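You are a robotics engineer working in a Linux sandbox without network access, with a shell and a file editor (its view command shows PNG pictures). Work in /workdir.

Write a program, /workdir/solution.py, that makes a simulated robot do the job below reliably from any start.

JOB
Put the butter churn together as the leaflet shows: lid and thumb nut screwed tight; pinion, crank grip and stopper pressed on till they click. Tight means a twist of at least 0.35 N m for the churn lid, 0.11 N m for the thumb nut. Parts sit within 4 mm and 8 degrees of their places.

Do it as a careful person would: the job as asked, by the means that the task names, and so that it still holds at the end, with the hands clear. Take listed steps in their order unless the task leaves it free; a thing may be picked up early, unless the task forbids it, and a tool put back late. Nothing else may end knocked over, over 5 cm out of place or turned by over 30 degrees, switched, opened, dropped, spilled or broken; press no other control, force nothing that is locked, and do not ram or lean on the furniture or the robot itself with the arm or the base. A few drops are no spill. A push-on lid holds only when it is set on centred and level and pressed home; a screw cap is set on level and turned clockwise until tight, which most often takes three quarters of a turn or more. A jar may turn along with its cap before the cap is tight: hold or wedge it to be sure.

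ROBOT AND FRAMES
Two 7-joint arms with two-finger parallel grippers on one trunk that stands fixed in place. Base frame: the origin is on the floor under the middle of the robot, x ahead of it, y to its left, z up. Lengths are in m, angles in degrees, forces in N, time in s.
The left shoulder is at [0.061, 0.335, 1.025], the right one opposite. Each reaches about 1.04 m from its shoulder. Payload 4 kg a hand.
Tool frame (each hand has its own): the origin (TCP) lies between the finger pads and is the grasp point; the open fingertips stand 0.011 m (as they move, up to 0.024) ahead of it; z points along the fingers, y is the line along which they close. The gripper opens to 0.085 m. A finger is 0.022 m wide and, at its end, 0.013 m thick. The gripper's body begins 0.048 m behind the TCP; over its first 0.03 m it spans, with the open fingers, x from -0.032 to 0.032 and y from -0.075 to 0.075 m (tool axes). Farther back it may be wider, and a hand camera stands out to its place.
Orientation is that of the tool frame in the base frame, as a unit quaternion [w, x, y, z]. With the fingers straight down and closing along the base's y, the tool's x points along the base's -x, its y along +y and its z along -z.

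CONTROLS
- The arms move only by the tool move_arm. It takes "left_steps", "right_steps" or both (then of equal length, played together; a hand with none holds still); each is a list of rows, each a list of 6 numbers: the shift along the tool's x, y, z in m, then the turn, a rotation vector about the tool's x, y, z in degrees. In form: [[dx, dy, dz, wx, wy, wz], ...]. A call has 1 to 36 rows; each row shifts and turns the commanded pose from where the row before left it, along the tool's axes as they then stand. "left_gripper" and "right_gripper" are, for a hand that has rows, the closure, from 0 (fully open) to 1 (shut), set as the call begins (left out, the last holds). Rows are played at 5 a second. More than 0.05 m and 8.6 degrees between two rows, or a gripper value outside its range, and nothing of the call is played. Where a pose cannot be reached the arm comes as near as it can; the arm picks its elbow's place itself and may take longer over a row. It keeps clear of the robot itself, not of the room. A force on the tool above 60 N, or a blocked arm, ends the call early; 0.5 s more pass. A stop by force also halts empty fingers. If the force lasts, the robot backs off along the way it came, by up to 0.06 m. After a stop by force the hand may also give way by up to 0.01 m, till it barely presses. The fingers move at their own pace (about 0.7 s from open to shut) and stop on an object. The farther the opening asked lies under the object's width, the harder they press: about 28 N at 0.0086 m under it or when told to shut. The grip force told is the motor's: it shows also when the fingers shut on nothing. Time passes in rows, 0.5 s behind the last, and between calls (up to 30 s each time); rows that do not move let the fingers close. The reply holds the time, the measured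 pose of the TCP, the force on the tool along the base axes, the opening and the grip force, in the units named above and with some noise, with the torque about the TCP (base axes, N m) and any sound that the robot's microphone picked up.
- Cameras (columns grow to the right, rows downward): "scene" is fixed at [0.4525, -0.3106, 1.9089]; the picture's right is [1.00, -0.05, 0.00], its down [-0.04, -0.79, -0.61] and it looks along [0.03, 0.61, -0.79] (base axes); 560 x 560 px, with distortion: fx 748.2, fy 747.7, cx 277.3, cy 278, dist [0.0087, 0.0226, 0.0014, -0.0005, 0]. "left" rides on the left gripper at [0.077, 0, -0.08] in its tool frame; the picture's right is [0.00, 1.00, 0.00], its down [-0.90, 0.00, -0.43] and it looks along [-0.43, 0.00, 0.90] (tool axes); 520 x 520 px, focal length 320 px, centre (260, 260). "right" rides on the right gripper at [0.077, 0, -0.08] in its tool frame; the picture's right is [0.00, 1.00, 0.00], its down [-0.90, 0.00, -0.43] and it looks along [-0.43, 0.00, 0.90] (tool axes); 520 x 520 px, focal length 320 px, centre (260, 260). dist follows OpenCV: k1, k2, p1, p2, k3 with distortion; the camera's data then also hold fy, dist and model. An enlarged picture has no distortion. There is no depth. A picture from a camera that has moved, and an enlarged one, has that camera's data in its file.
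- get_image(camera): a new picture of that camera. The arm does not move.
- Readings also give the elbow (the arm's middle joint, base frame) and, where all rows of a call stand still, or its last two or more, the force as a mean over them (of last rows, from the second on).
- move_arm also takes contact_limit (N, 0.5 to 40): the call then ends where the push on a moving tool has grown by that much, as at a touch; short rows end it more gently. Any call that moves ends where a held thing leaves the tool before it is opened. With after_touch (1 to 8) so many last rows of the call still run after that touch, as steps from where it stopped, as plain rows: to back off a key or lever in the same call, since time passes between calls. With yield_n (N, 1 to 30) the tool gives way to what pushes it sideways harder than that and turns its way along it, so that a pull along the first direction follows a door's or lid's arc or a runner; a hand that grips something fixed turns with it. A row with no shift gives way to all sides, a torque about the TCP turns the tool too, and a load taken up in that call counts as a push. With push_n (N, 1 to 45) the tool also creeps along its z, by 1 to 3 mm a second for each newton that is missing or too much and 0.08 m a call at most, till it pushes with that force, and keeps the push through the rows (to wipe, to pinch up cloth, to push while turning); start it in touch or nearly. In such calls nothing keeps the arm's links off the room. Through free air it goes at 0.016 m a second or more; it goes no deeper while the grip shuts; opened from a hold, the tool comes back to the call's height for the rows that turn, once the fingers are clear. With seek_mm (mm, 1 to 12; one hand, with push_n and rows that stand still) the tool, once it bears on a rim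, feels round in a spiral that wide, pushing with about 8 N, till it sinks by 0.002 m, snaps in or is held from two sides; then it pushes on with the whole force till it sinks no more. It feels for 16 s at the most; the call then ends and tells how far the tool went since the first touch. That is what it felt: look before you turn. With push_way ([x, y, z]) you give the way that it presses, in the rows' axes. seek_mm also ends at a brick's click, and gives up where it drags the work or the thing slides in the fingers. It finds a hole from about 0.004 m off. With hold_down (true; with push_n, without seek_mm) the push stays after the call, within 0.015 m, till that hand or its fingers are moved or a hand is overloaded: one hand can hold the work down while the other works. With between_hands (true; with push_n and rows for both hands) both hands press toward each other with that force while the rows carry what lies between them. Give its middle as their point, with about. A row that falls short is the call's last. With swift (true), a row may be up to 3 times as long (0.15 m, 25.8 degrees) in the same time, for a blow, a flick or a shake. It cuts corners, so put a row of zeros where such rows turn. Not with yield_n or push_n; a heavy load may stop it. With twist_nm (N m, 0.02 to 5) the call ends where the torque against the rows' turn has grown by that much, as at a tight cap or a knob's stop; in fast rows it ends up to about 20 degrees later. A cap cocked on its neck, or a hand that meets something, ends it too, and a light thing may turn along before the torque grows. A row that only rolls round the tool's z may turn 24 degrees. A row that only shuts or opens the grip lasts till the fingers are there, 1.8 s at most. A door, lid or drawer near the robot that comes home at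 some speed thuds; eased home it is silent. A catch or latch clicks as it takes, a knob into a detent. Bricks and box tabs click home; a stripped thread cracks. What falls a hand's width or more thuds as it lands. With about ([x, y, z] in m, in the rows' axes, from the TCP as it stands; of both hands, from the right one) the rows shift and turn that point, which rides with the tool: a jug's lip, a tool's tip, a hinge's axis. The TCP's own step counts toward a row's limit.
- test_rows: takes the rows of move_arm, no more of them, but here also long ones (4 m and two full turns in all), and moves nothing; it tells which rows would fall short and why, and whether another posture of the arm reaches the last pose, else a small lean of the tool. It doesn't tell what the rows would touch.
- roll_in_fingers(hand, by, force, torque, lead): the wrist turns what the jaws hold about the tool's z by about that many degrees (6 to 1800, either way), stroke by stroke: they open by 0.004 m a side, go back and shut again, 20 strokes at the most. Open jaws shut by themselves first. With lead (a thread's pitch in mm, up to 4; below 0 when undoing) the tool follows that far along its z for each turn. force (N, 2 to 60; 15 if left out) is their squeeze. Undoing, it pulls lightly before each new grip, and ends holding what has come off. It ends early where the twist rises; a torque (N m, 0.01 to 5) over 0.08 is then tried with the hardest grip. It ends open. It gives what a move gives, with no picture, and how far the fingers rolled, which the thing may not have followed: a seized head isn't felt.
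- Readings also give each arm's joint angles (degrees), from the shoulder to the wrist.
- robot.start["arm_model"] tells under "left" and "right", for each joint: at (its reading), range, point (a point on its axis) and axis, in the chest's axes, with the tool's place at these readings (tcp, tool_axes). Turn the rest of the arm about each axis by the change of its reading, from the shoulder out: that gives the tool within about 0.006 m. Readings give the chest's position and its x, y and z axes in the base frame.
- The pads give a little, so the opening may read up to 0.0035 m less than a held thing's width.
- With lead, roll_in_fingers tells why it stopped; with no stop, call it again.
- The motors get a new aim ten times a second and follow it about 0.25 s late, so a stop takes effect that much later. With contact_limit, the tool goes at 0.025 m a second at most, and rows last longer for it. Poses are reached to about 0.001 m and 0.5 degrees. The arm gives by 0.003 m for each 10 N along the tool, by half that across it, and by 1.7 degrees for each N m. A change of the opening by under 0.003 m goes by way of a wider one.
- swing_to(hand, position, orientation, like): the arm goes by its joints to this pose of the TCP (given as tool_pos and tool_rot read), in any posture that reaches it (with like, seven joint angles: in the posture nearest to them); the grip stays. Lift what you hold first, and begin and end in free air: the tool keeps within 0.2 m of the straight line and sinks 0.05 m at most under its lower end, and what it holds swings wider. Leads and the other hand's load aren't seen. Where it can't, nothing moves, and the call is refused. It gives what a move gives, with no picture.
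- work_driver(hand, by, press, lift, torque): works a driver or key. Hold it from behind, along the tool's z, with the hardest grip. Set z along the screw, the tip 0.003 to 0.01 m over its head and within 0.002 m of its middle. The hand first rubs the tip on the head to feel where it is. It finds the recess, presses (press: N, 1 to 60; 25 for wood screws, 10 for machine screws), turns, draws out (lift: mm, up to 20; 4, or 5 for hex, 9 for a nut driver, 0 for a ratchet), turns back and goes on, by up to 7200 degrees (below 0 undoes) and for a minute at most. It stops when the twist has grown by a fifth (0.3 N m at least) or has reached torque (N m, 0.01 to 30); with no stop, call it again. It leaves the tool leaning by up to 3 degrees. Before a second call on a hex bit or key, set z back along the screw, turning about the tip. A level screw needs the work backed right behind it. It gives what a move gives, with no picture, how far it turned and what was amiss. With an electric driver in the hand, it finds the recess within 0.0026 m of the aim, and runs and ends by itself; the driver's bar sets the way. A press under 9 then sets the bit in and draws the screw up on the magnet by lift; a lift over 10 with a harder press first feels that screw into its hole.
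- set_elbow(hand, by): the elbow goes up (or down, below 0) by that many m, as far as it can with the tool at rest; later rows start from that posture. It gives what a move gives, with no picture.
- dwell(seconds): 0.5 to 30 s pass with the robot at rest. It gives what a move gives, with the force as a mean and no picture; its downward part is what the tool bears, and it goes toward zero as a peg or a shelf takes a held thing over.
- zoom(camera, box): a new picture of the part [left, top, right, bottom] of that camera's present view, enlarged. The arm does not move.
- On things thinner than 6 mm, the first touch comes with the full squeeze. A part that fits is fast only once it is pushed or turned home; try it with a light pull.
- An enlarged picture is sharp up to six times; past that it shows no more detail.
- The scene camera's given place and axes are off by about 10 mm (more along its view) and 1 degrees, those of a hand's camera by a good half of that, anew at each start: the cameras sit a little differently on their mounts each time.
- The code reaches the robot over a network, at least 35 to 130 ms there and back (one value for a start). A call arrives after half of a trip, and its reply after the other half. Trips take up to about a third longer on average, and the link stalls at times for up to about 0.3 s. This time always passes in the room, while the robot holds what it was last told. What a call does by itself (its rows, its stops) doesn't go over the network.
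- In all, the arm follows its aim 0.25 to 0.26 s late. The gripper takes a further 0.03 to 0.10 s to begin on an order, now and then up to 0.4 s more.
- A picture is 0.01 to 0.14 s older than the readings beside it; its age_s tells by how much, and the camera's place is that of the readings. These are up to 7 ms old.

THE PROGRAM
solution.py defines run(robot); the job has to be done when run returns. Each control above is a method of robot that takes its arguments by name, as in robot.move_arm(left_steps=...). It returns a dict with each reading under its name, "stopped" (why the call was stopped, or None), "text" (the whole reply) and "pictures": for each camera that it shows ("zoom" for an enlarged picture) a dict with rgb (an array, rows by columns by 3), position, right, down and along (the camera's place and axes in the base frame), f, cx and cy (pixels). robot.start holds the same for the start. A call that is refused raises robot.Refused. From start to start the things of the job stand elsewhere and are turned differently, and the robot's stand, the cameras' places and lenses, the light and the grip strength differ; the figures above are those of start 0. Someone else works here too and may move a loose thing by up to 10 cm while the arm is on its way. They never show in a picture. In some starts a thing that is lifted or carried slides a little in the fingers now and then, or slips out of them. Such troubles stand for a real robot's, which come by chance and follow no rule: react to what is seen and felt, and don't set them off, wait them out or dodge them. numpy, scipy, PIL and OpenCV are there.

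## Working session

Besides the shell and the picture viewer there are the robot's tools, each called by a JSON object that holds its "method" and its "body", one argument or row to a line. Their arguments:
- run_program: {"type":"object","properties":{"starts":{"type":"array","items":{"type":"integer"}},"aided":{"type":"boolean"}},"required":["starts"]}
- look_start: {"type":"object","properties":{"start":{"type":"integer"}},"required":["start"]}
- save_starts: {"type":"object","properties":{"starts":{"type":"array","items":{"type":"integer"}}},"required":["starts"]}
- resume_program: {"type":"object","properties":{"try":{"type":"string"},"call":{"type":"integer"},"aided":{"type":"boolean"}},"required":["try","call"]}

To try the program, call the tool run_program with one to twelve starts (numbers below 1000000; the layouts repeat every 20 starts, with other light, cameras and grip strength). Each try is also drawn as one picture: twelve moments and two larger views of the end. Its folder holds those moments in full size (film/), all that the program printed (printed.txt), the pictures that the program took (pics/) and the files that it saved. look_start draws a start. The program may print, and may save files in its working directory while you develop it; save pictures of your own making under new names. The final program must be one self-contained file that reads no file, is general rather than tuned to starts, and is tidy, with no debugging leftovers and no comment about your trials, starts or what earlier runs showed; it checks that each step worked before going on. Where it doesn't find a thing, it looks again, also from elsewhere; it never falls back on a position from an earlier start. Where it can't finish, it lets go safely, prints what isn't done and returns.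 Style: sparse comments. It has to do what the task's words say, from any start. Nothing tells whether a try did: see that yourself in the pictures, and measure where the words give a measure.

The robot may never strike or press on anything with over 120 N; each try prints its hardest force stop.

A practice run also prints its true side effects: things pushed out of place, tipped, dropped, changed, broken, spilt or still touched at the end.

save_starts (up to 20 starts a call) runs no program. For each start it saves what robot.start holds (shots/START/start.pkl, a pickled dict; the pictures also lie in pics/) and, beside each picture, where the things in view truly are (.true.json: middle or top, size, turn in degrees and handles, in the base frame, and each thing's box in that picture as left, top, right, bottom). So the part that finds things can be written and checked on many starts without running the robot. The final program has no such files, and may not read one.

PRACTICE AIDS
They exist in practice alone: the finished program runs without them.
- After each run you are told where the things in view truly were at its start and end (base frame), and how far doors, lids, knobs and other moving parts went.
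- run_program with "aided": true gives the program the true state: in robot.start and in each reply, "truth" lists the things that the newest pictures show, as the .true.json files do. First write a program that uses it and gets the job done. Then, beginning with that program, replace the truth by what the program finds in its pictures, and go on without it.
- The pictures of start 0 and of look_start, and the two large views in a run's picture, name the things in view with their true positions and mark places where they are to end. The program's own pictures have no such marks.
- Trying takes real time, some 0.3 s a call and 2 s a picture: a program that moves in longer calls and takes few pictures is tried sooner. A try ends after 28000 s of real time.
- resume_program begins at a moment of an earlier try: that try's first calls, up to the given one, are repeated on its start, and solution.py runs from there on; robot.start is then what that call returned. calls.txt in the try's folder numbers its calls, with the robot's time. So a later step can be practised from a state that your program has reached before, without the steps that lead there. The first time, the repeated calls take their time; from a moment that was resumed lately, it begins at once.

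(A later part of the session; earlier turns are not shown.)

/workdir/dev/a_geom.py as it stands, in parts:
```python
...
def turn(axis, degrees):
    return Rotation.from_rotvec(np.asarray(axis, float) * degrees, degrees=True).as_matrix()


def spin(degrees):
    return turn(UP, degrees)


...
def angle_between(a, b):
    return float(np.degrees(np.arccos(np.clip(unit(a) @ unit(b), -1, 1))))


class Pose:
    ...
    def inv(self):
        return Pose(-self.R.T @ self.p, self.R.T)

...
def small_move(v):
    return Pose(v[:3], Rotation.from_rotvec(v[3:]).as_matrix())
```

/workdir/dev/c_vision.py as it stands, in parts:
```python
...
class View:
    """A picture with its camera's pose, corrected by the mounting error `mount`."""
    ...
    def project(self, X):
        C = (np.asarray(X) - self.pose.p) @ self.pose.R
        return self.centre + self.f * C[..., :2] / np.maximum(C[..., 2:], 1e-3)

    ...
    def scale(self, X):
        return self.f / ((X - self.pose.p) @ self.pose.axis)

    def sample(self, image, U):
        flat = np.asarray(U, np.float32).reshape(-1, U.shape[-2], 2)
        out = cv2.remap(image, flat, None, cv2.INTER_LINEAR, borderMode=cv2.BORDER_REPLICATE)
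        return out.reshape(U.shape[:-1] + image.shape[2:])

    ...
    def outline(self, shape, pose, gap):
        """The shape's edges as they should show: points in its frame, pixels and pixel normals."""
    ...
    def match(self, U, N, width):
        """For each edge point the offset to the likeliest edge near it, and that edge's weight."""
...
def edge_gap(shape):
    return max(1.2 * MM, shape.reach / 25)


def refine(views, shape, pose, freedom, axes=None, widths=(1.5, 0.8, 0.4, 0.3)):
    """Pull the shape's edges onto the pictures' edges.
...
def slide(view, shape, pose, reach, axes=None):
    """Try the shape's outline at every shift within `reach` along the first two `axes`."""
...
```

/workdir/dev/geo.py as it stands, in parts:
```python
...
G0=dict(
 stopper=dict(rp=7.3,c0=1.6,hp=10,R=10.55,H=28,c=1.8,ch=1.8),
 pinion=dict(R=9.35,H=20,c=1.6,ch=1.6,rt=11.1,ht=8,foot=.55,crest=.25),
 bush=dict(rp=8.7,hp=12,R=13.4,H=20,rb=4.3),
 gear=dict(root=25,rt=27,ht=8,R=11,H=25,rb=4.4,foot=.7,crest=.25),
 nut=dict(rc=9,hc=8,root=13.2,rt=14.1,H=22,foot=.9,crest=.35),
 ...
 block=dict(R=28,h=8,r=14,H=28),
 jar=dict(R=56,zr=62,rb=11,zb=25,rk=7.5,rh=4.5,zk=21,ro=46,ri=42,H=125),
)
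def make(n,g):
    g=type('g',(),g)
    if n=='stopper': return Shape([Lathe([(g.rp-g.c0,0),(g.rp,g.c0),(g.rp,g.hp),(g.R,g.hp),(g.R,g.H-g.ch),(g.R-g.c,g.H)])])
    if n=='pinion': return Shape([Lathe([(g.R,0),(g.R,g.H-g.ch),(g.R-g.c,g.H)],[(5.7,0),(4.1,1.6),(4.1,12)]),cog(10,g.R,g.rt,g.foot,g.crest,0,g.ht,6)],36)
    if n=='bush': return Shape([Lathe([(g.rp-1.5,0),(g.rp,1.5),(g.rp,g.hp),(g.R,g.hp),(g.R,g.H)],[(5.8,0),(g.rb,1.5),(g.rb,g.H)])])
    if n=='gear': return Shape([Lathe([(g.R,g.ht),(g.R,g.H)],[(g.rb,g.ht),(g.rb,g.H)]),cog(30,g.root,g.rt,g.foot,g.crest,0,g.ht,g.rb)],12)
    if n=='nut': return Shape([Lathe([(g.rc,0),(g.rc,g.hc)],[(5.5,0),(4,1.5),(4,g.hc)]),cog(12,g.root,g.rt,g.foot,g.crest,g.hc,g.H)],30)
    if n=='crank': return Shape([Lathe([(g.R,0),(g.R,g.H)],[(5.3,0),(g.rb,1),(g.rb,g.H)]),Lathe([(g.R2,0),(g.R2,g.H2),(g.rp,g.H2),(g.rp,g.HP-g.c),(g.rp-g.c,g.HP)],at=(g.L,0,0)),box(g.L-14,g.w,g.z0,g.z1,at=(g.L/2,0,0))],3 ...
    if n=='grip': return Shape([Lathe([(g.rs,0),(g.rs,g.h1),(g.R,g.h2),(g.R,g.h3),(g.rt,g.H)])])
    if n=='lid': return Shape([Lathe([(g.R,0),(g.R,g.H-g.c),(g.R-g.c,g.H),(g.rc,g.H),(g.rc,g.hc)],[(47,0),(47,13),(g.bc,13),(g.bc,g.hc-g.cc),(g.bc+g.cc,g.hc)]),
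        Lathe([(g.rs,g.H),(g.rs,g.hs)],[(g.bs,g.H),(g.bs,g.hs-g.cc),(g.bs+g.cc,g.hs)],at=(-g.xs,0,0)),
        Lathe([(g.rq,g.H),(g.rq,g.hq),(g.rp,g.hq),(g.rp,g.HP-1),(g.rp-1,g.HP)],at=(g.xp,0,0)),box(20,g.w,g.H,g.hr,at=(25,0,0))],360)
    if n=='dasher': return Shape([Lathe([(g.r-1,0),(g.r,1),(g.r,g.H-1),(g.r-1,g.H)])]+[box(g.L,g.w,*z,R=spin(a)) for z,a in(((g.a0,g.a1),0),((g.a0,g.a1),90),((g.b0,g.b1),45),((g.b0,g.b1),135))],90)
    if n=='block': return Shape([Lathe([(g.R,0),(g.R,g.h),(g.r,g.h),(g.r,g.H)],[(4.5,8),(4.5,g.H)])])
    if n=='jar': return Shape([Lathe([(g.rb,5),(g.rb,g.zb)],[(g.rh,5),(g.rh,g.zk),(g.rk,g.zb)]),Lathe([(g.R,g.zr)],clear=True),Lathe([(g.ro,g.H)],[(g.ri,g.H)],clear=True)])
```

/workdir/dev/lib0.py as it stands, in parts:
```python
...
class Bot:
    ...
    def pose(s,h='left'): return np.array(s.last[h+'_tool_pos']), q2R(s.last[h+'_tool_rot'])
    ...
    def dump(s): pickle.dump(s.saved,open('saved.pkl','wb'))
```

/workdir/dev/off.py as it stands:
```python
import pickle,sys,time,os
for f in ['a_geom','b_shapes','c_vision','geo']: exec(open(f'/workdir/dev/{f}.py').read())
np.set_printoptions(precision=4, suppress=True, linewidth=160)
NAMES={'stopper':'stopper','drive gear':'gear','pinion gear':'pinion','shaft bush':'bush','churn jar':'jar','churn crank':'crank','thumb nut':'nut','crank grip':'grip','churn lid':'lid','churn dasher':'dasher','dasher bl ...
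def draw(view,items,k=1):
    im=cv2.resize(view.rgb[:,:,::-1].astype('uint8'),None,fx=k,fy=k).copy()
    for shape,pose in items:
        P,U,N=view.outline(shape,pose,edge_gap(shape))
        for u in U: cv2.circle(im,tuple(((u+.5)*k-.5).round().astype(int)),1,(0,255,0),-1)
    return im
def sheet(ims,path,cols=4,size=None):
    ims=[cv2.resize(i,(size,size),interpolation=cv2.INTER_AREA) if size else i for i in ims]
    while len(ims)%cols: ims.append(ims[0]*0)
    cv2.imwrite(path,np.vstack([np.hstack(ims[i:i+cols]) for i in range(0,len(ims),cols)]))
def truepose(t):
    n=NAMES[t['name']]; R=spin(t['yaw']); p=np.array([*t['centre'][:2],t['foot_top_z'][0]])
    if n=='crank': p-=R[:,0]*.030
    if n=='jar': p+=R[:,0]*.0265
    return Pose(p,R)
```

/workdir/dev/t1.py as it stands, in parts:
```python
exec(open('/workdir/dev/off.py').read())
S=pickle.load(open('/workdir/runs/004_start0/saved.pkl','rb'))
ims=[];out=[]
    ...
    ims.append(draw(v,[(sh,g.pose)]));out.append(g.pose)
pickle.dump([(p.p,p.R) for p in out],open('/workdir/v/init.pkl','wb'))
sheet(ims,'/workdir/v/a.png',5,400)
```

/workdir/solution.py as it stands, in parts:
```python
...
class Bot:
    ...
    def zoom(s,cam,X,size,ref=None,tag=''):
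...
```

View /workdir/v/a.png

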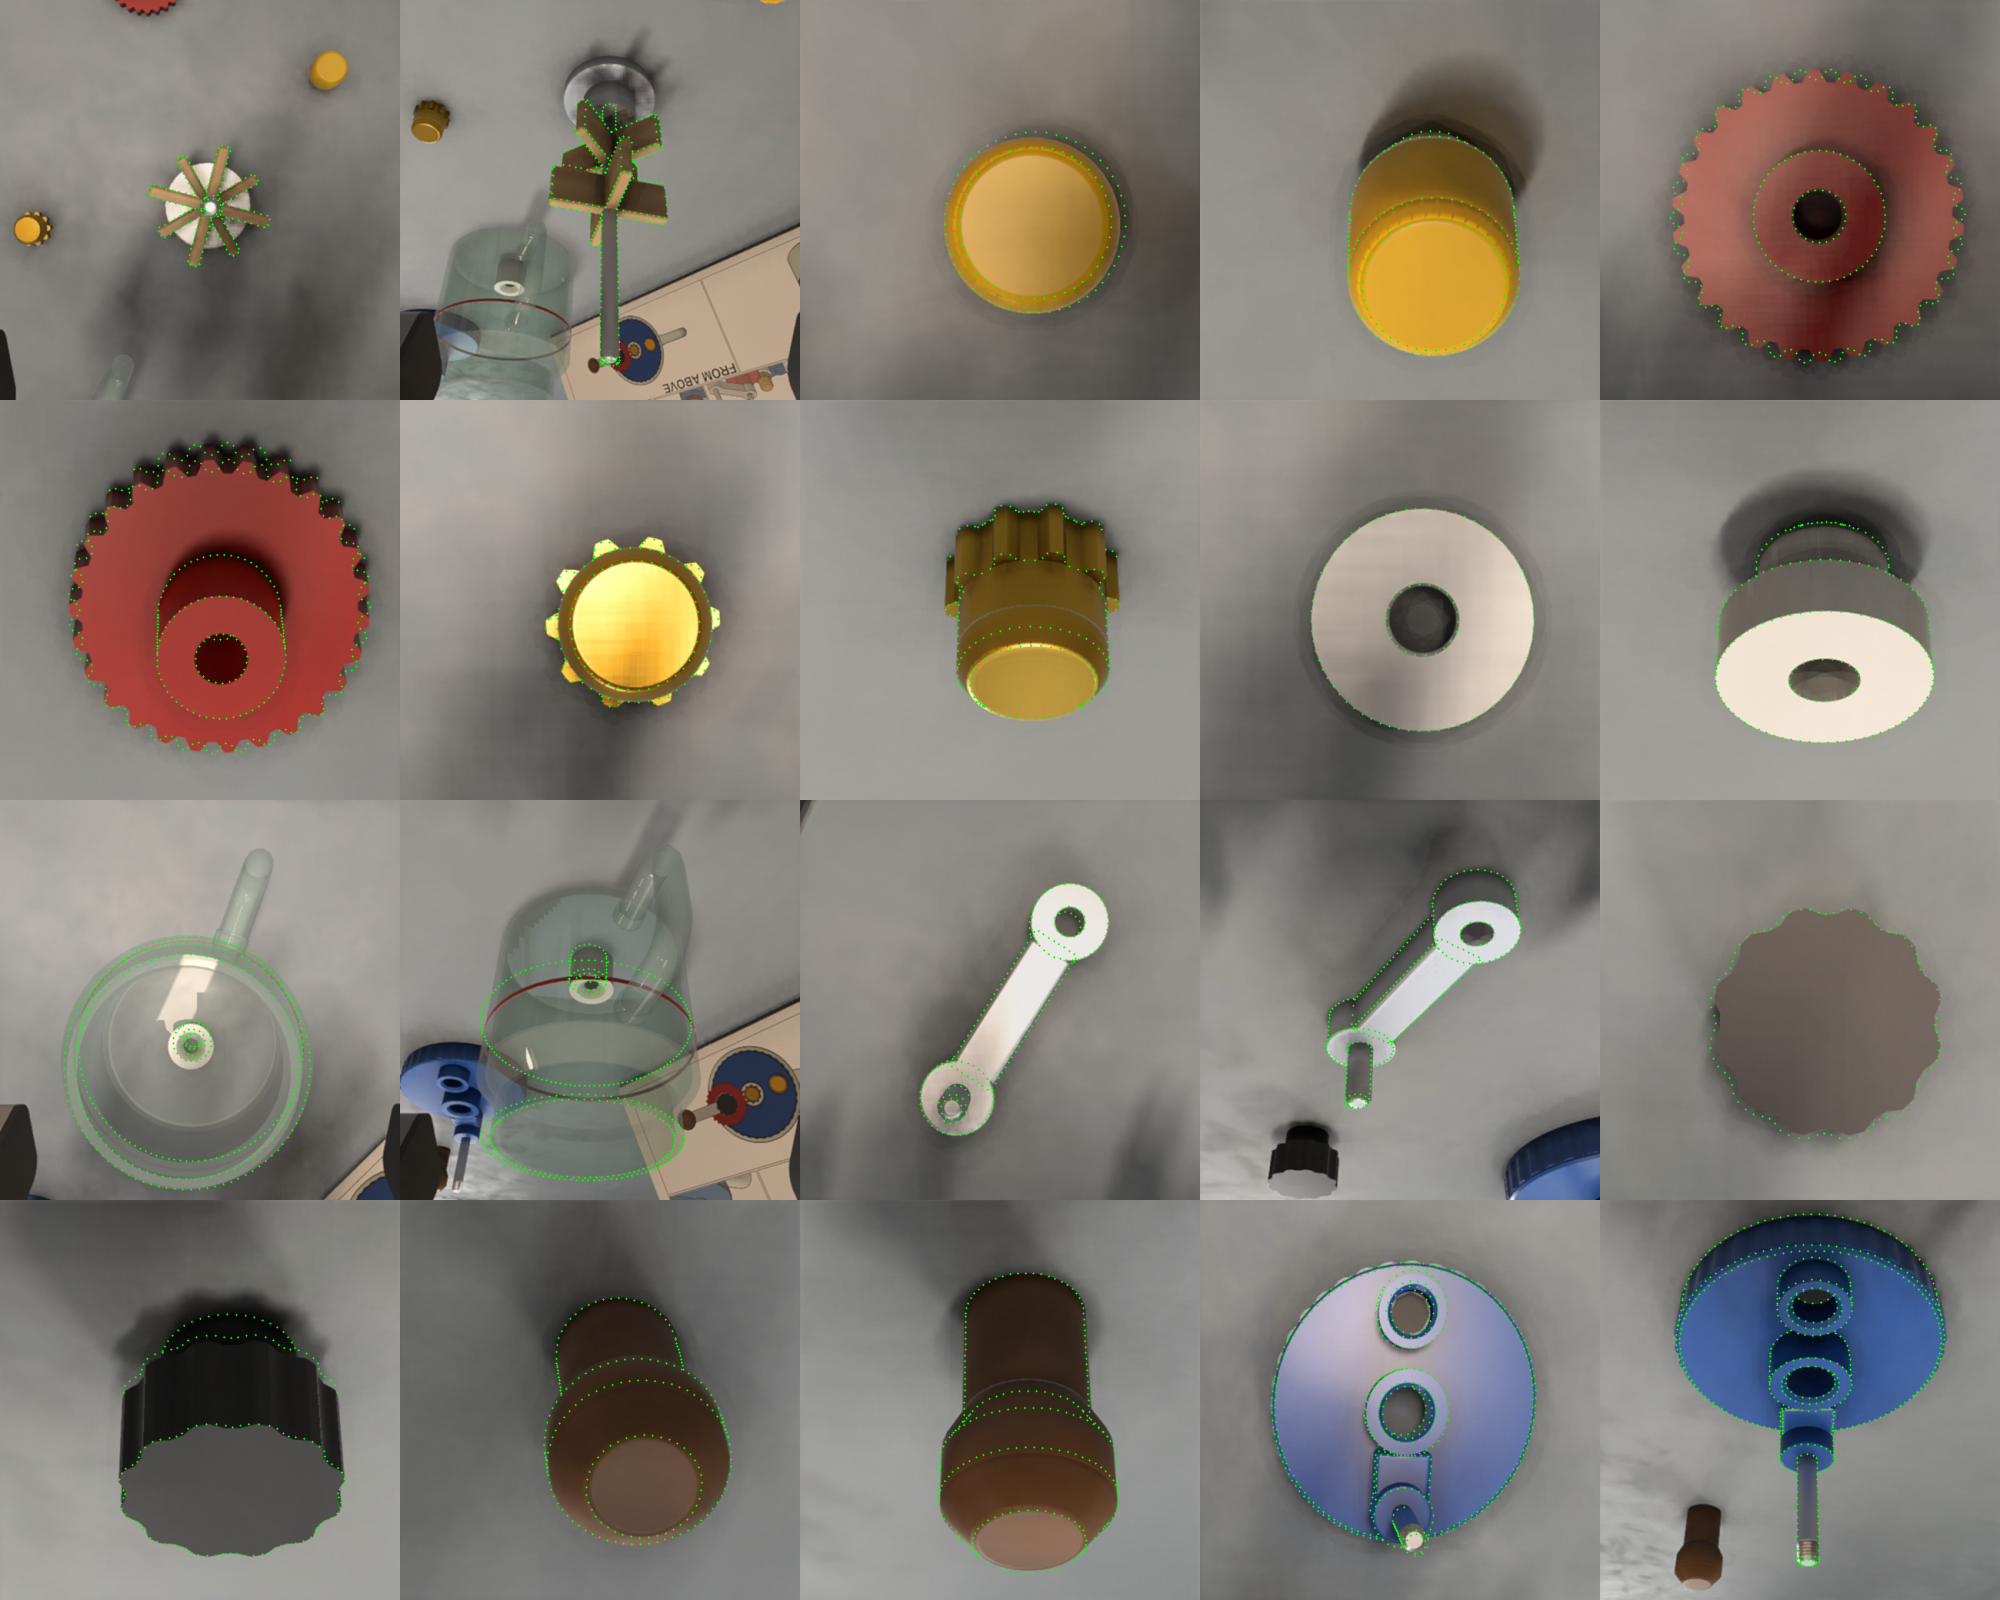

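```bash
cd /workdir && cat > dev/t2.py <<'E'
exec(open('/workdir/dev/off.py').read())
S=pickle.load(open('/workdir/runs/004_start0/saved.pkl','rb'))
init=[Pose(*a) for a in pickle.load(open('/workdir/v/init.pkl','rb'))]
use=[i for i,s in enumerate(S) if NAMES[s['tag']] in('bush','pinion','stopper','nut','crank','dasher','lid')]
mount=Pose(); poses={}
for it in range(3):
    M=[]
    for i in use:
        s=S[i]; n=NAMES[s['tag']]; sh=make(n,G0[n]); v=View(s,mount)
        f=refine([v],sh,poses.get(n,init[i]),(3,3,3 if it==0 else 0.01,0,0,5 if sh.period else 0)); M.append((n,f,truepose(s['truth'][s['tag']])))
    ns=sorted({m[0] for m in M})
    def res(x):
        out=[]
        for n,f,tp in M:
            k=ns.index(n); v,P,U,N,w=f.matches[0]; v.pose=v.told@small_move(x[:6]); d=x[6+2*k:8+2*k]
            X=Pose(tp.p+[*d,0],f.pose.R)(P)
            out.append(((v.project(X)-U)*N).sum(1)*w/v.scale(tp.p)/1e-4/np.sqrt(len(P))*5)
        return np.concatenate(out+[x[6:]/4e-4])
    x=least_squares(res,np.zeros(6+2*len(ns)),loss='soft_l1',x_scale=1e-3).x
    mount=small_move(x[:6]); print(x[:3]*1000,np.degrees(x[3:6]),x[6:]*1000)
    for n,f,tp in M: poses[n]=Pose(tp.p+[*x[6+2*ns.index(n):8+2*ns.index(n)],0],f.pose.R)
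pickle.dump(x[:6],open('/workdir/v/mount0.pkl','wb'))
# teeth count
s=S[4];v=View(s,mount);tp=truepose(s['truth'][s['tag']])
a=np.linspace(0,2*np.pi,720,endpoint=False)
r=v.sample(v.rgb,v.project(tp(np.column_stack([.026*np.cos(a),.026*np.sin(a),a*0+.008])))); r=r[:,0]-r[:,1]
print('teeth',np.argmax(abs(np.fft.rfft(r))[5:])+5)
# side views, straightened
R=pickle.load(open('/workdir/runs/005_start0/saved.pkl','rb'))
E
python3 dev/t2.py
```

```text
[-2.1164 -2.8104 -4.7928] [-0.0189 -0.072   0.0048] [ 0.8546 -0.1841  0.8044  0.4718  0.9464  0.484   0.0665  0.591   0.6255  0.4864  0.5161  0.2998  1.1869  0.6665]
[-2.04   -2.5898 -4.7647] [ 0.0563 -0.0578 -0.0133] [ 0.8709 -0.0463  0.8371  0.5902  0.8712  0.6508  0.0238  0.7196  0.6326  0.5609  0.5398  0.421   1.2053  0.7689]
[-2.0739 -2.5742 -4.7469] [ 0.0648 -0.0486 -0.0194] [ 0.8384 -0.0528  0.823   0.5824  0.8408  0.6763  0.0257  0.705   0.5943  0.5567  0.5251  0.4202  1.1913  0.7728]
teeth 26
```

```bash
cd /workdir && sed -i 's/cog(30,/cog(26,/; s/g.ht,g.rb)\],12)/g.ht,g.rb)],360\/26)/; s/zr=62/zr=70/; s/zb=25,rk=7.5,rh=4.5,zk=21/zb=28,rk=7.5,rh=4.5,zk=24/' dev/geo.py && cat > dev/t3.py <<'E'
exec(open('/workdir/dev/off.py').read())
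S=pickle.load(open('/workdir/runs/004_start0/saved.pkl','rb'))
R=pickle.load(open('/workdir/runs/005_start0/saved.pkl','rb'))
mount=small_move(pickle.load(open('/workdir/v/mount0.pkl','rb')))
TOP=dict(stopper=.028,gear=.025,pinion=.02,bush=.02,crank=.016,nut=.022,lid=.036,dasher=.165)
def esc(v,sh,pose,w):
    P,U,N=v.outline(sh,pose,edge_gap(sh)); sp=max(w*MM*v.scale(pose(sh.middle)),1.0)
    o,wt=v.match(U,N,max(sp,1.5)); return np.mean(wt*np.exp(-.5*(o/sp)**2))
def start(v,sh,p,reach,axes=None,full=False):
    ys=[0] if sh.period in(0,360) else np.arange(0,sh.period,min(sh.period/6,5))
    return max((slide(v,sh,p@Pose(R=spin(y)),reach,axes) for y in ys),key=lambda f:f.score).pose
for n in sys.argv[1:]:
    g=dict(G0[n]); sh=make(n,g); groups=[]
    tag=[k for k in NAMES if NAMES[k]==n][0]
    vs=[View(s,mount) for s in S if s['tag']==(tag if n!='block' else 'churn dasher')]
    p=start(vs[0],sh,truepose(S[0]['truth'][tag]),.004)
    groups.append([vs,p,(2,2,.01,0.01,0.01,5 if sh.period else 0)])
    for s in R:
        if n in TOP and s['tag'] in(tag+' side',tag+' under'):
            v=View(s); tool=Pose(*s['left']); p=tool@Pose([-0.0 if n!='crank' else .03,0,.013+TOP[n]-(.008 if n=='dasher' else 0)],np.diag([-1,1,-1]))
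            p=start(v,sh,p,.014,v.pose.R); groups.append([[v],p,(5,5,5,2,2,5 if sh.period else 0)])
    for it in range(4):
        for G in groups: G[1]=refine(G[0],sh,G[1],G[2]).pose
        for k in g:
            if k in('H','HP') and n not in('lid','crank') or k=='HP': continue
            sc=.1 if k in('foot','crest') else 1
            ds=np.array([-2,-1.4,-.9,-.5,0,.5,.9,1.4,2] if it==0 else [-.6,-.3,-.15,0,.15,.3,.6] if it<3 else [-.1,0,.1])*sc*(2 if n in('dasher','jar','block','grip') and it<2 else 1)
            sco=[]
            for d in ds:
                try: s2=make(n,{**g,k:g[k]+d}); sco.append(sum(esc(v,s2,G[1],.5 if it==0 else .25) for G in groups for v in G[0])-1e-3*abs(d))
                except Exception as e: sco.append(-1)
            g[k]=round(float(g[k]+ds[np.argmax(sco)]),2)
        sh=make(n,g)
    fs=[refine(G[0],sh,G[1],G[2]) for G in groups]
    print(f' {n}=dict('+','.join(f'{k}={v}' for k,v in g.items())+'),  #',[round(f.score,2) for f in fs],flush=True)
    ims=[draw(v,[(sh,f.pose)]) for G,f in zip(groups,fs) for v in G[0]]
    sheet(ims,f'/workdir/v/g_{n}.png',4)
E
(python3 dev/t3.py stopper pinion bush gear nut grip > v/o1.txt &  python3 dev/t3.py crank lid dasher block jar > v/o2.txt; wait); cat v/o1.txt v/o2.txt; python3 -c "
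import cv2,numpy as np
cv2.imwrite('v/a.png',cv2.resize(np.vstack([cv2.imread(f'v/g_{n}.png') for n in ['lid','dasher','crank','jar']]),None,fx=.9,fy=.9,interpolation=cv2.INTER_AREA))"
```

```text
 stopper=dict(rp=7.3,c0=1.45,hp=10.05,R=10.4,H=28,c=1.6,ch=2.15),  # [0.76, 0.8, 0.84]
 pinion=dict(R=9.35,H=20,c=1.3,ch=1.95,rt=11.1,ht=8.15,foot=0.71,crest=0.24),  # [0.75, 0.79, 0.76]
 bush=dict(rp=8.55,hp=12.0,R=13.4,H=20,rb=4.3),  # [0.67, 0.81, 0.72]
 gear=dict(root=24.7,rt=26.9,ht=8.0,R=11.0,H=25,rb=4.3,foot=0.79,crest=0.24),  # [0.78, 0.85, 0.9]
 nut=dict(rc=8.85,hc=8.9,root=12.8,rt=13.75,H=22,foot=1.07,crest=0.21),  # [0.65, 0.91, 0.82]
 grip=dict(rs=9.5,h1=21.65,h2=29.1,h3=38.55,R=13.0,rt=7.85,H=44),  # [0.57]
 crank=dict(R=11.0,R2=10.8,H=12.0,H2=12.0,L=59.7,rb=4.15,w=12.75,z0=0.35,z1=11.0,rp=3.95,HP=32,c=1.6),  # [0.66, 0.72, 0.62]
 lid=dict(R=50.1,H=17.6,c=0.0,rc=15.0,hc=32.7,bc=8.05,cc=1.35,xs=33.1,rs=12.0,hs=28.65,bs=7.35,xp=36.5,rq=10.85,hq=41.5,rp=4.0,HP=85,w=20.95,hr=31.95),  # [0.5, 0.77, 0.57]
 dasher=dict(r=3.7,H=162,L=62.0,w=5.75,a0=31.2,a1=50.55,b0=58.4,b1=81.9),  # [0.51, 0.59, 0.51]
 block=dict(R=27.85,h=7.55,r=15.95,H=28),  # [0.53]
 jar=dict(R=55.35,zr=72.4,rb=12.8,zb=30.4,rk=8.1,rh=4.2,zk=26.1,ro=44.8,ri=40.8,H=125),  # [0.63]<string>:26: RuntimeWarning: invalid value encountered in divide
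```

View /workdir/v/a.png

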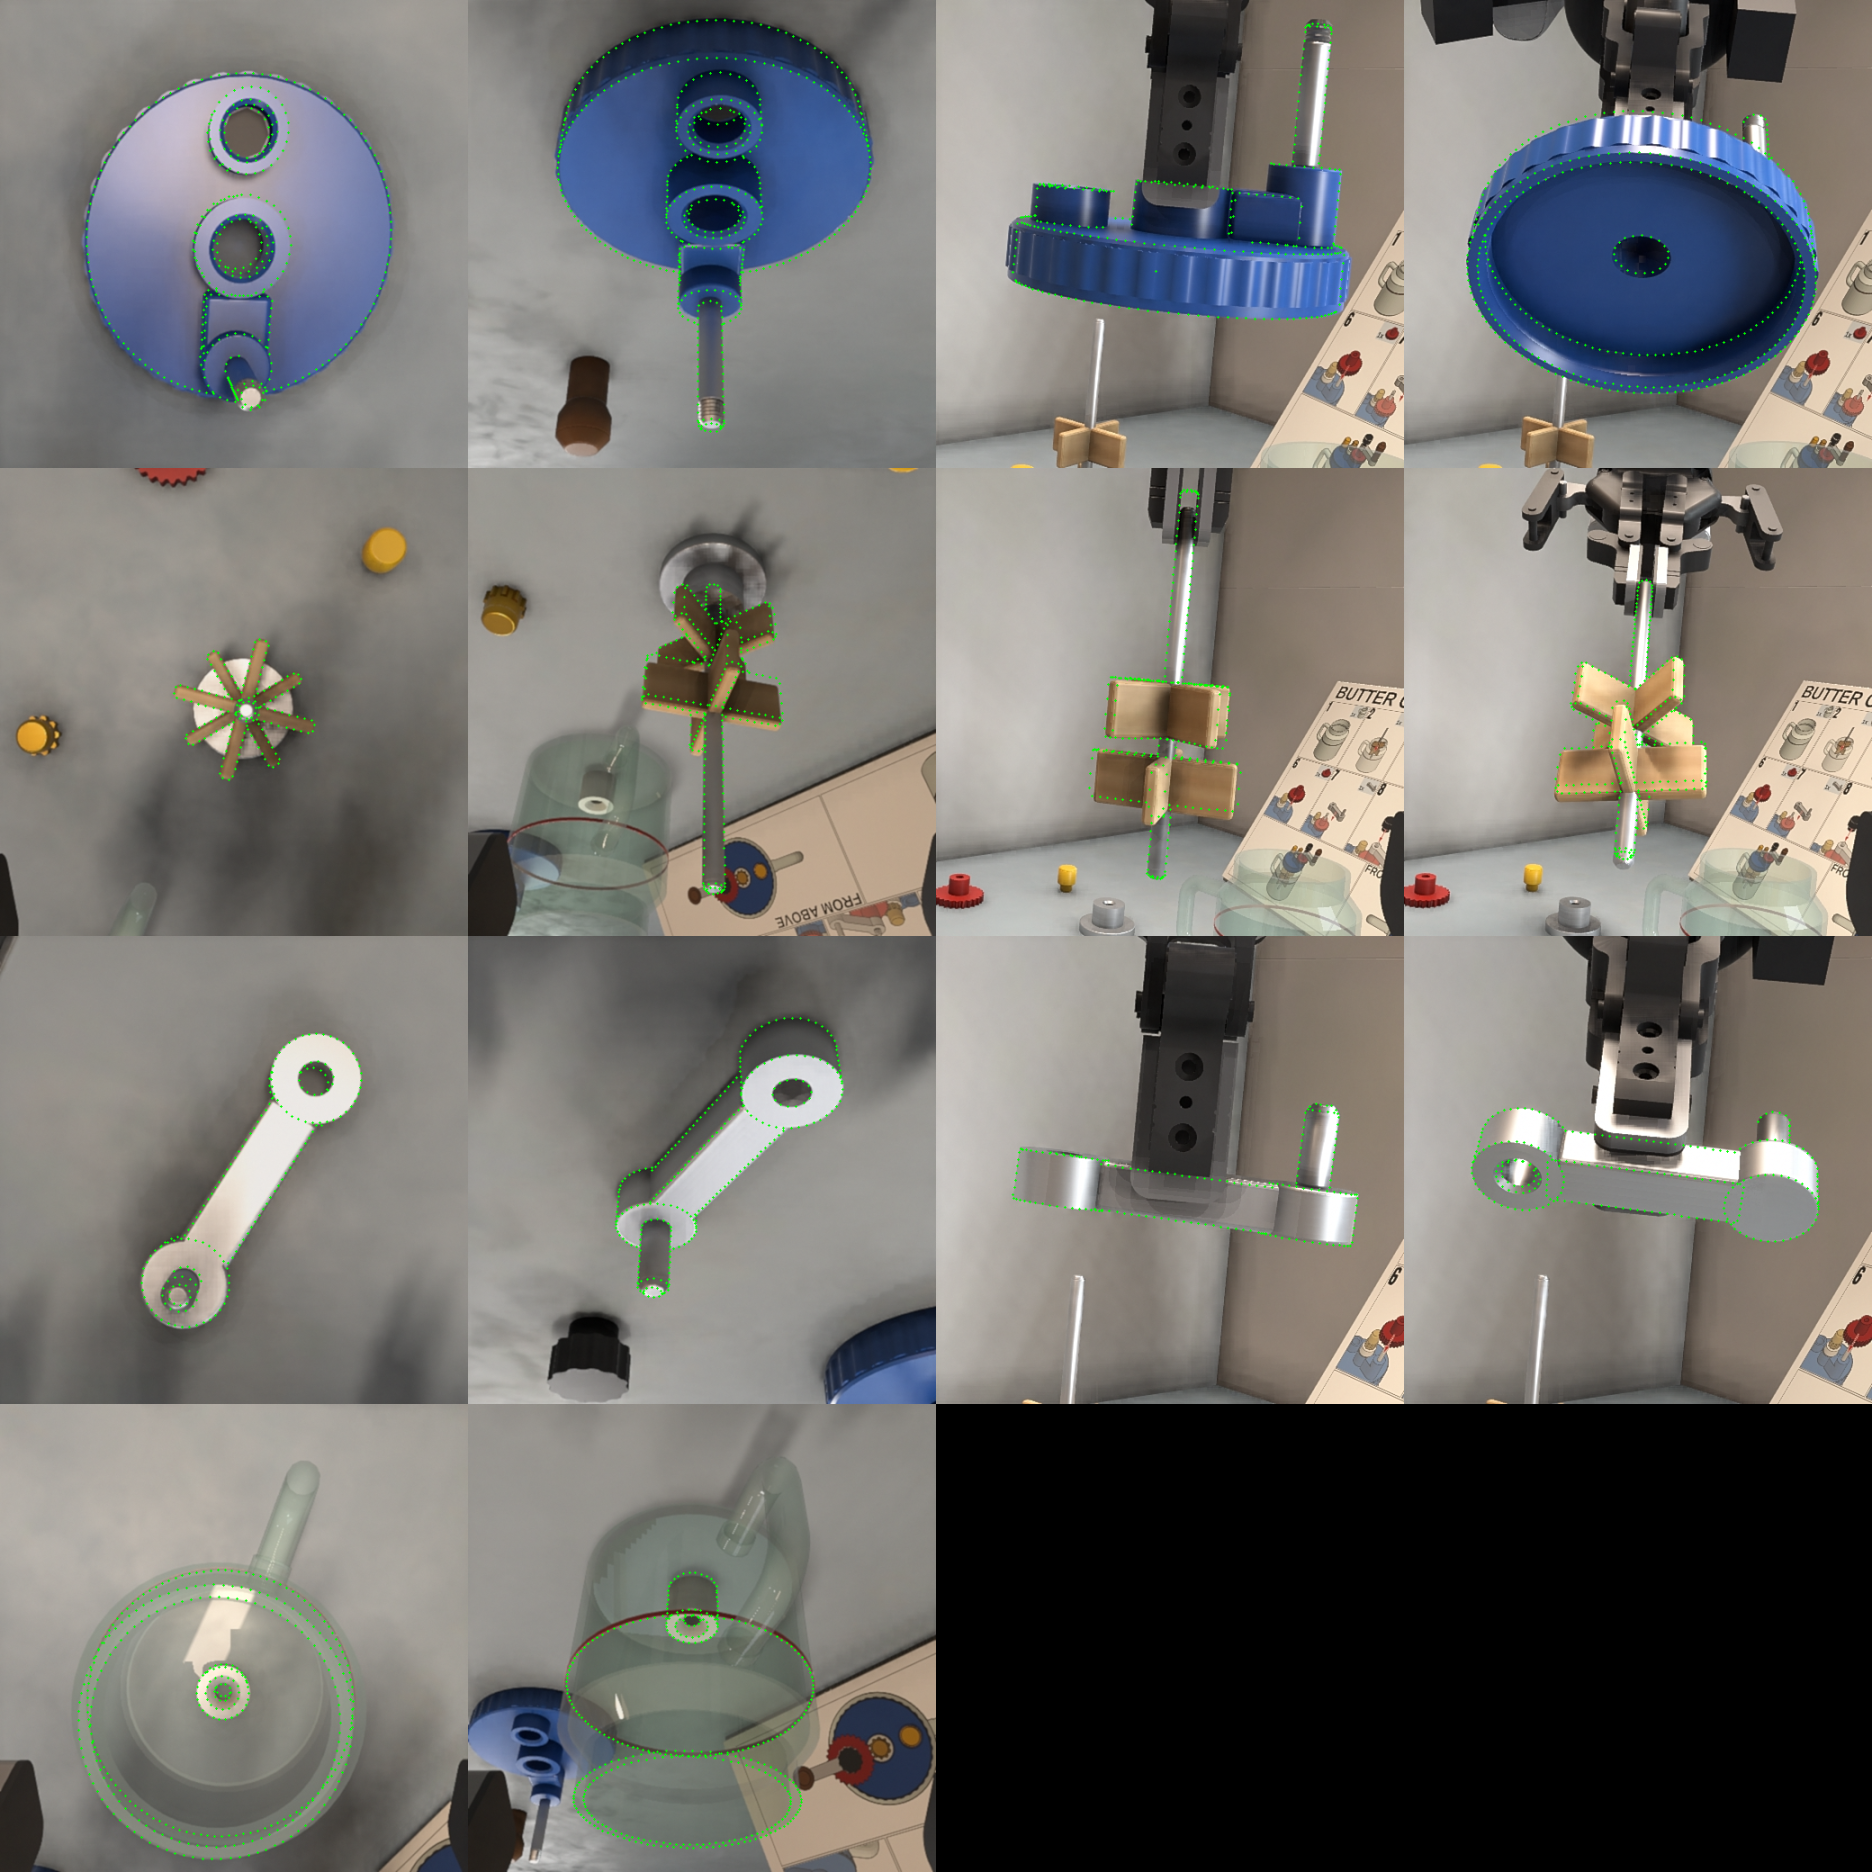

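```bash
cd /workdir && cat > dev/d_hand.py <<'E'
# -------------------------------------------------------------------- hand

FINGERS_DOWN = np.diag([-1.0, 1.0, -1.0])
CAMERA = Pose((0.077, 0, -0.08), turn((0, 1, 0), -25.4) @ spin(90))
PICTURE = 520
FOCAL = 320.0
WIDEST = 0.085
STILL = [0.0] * 6


def pointing(yaw, lean=0.0):
    """Fingers down; `lean` tips them away from the camera's side."""
    return spin(yaw) @ FINGERS_DOWN @ turn((0, 1, 0), -lean)


class Lost(Exception):
    """What the hand held has left it."""


class Hand:
    def __init__(self, robot, side):
        self.robot, self.side = robot, side
        self.reply = robot.start
        self.mount = Pose()
        self.heard = ""

    def read(self, name):
        return self.reply[f"{self.side}_{name}"]

    @property
    def pose(self):
        w, x, y, z = self.read("tool_rot")
        return Pose(self.read("tool_pos"), Rotation.from_quat([x, y, z, w]).as_matrix())

    @property
    def opening(self):
        return self.read("opening")

    def note(self, reply):
        self.reply = reply
        self.heard += " " + str(reply.get("heard", ""))
        return reply["stopped"]

    def play(self, rows, opening=None, **options):
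        if opening is not None:
            options[f"{self.side}_gripper"] = float(np.clip(1 - opening / WIDEST, 0, 1))
        for i in range(0, len(rows), 36):
            chunk = [[float(v) for v in row] for row in rows[i:i + 36]]
            stopped = self.note(self.robot.move_arm(**{f"{self.side}_steps": chunk}, **options))
            if stopped:
                return stopped
        return None

    def rows(self, path, speed=0.045, rate=8.2):
        """Rows through the poses of `path`, each at most `speed` m and `rate` degrees."""
        rows, here = [], self.pose
        for goal in path:
            swing = Rotation.from_matrix(here.R.T @ goal.R).as_rotvec(degrees=True)
            shift = goal.p - here.p
            n = int(max(np.linalg.norm(shift) / speed, np.linalg.norm(swing) / rate)) + 1
            R = here.R
            for _ in range(n):
                rows.append(np.concatenate([R.T @ shift, swing]) / n)
                R = R @ Rotation.from_rotvec(swing / n, degrees=True).as_matrix()
            here = goal
        return rows

    def go(self, *path, opening=None, speed=0.045, **options):
        rows = self.rows(path, speed)
        return self.play(rows[:-1] + [0.7 * rows[-1], 0.3 * rows[-1], STILL], opening, **options)

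    def look(self, point=None, size=None, box=None):
        """A picture of `size` m about `point`, or of a box of the camera's view."""
        if box is None:
            camera = self.pose @ CAMERA @ self.mount
            x, y, z = camera.inv()(point)
            half = int(np.clip(FOCAL * size / z / 2, 43, PICTURE / 2))
            u, v = np.clip(PICTURE / 2 + FOCAL * np.array([x, y]) / z, half, PICTURE - half).astype(int)
            box = (u - half, v - half, u + half, v + half)
        reply = self.robot.zoom(camera=self.side, box=[int(b) for b in box])
        self.note(reply)
        return View(reply["pictures"]["zoom"], self.mount)


E
cat > dev/e3.py <<'E'
import pickle
def run(robot):
    np.set_printoptions(precision=4, suppress=True, linewidth=160)
    L=Hand(robot,'left'); R=Hand(robot,'right'); T={}; log=[]
    def upd():
        for t in L.reply.get('truth') or []: T[t['name']]=t
    def keep(tag):
        upd(); p=dict(L.reply['pictures']['zoom']); p['tag']=tag; p['truth']=dict(T); p['tool']=(L.pose.p,L.pose.R); p['q']=L.read('joint angles'); log.append(p)
    upd()
    R.go(Pose((0.28,-0.1,1.15),pointing(0)))
    print('R',R.pose.p,R.read('elbow'),R.reply['stopped'])
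    L.reply=R.reply
    for k,(p,yaw,lean) in enumerate([((0.38,0.60,1.08),20,0),((0.62,0.33,1.08),-20,0),((0.52,0.40,0.98),-100,0),((0.42,0.47,1.0),-170,0),((0.42,0.5,0.98),-90,-22),((0.42,0.5,1.0),-20,15)]):
        g=Pose(p,pointing(yaw,lean)); s=L.go(g); e=L.pose.p-g.p; upd()
        if k<2:
            L.look(box=(0,20,280,300)); keep(f'survey{k}')
            L.look(box=(240,20,520,300)); keep(f'survey{k}')
        c=[]
        for n in ['shaft bush','drive gear','pinion gear','thumb nut','stopper','churn crank']:
            if n in T:
                x,y,z=(L.pose@CAMERA).inv()(T[n]['centre']); u,v=260+320*x/z,260+320*y/z
                if 45<u<475 and 45<v<(440 if 190<u<330 else 290): c.append(n)
        for n in c[:3]:
            L.look(T[n]['centre'],0.09); keep(n)
        print(k,L.reply['t'],s,e*1000,(L.pose.p-g.p)*1000,angle_between(L.pose.axis,g.axis),L.read('joint angles'),L.read('elbow'),c)
    pickle.dump(log,open('saved.pkl','wb'))
E
cd dev; cat a_geom.py b_shapes.py c_vision.py d_hand.py e3.py > ../solution.py; python3 -c "
exec(open('../solution.py').read())
print(CAMERA.R.T, pointing(0,20)[:,2])"
```

```text
[[ 2.00580728e-16  1.00000000e+00  9.52427322e-17]
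 [-9.03335293e-01  2.22044605e-16 -4.28935133e-01]
 [-4.28935133e-01  0.00000000e+00  9.03335293e-01]] [ 0.34202014  0.         -0.93969262]
```

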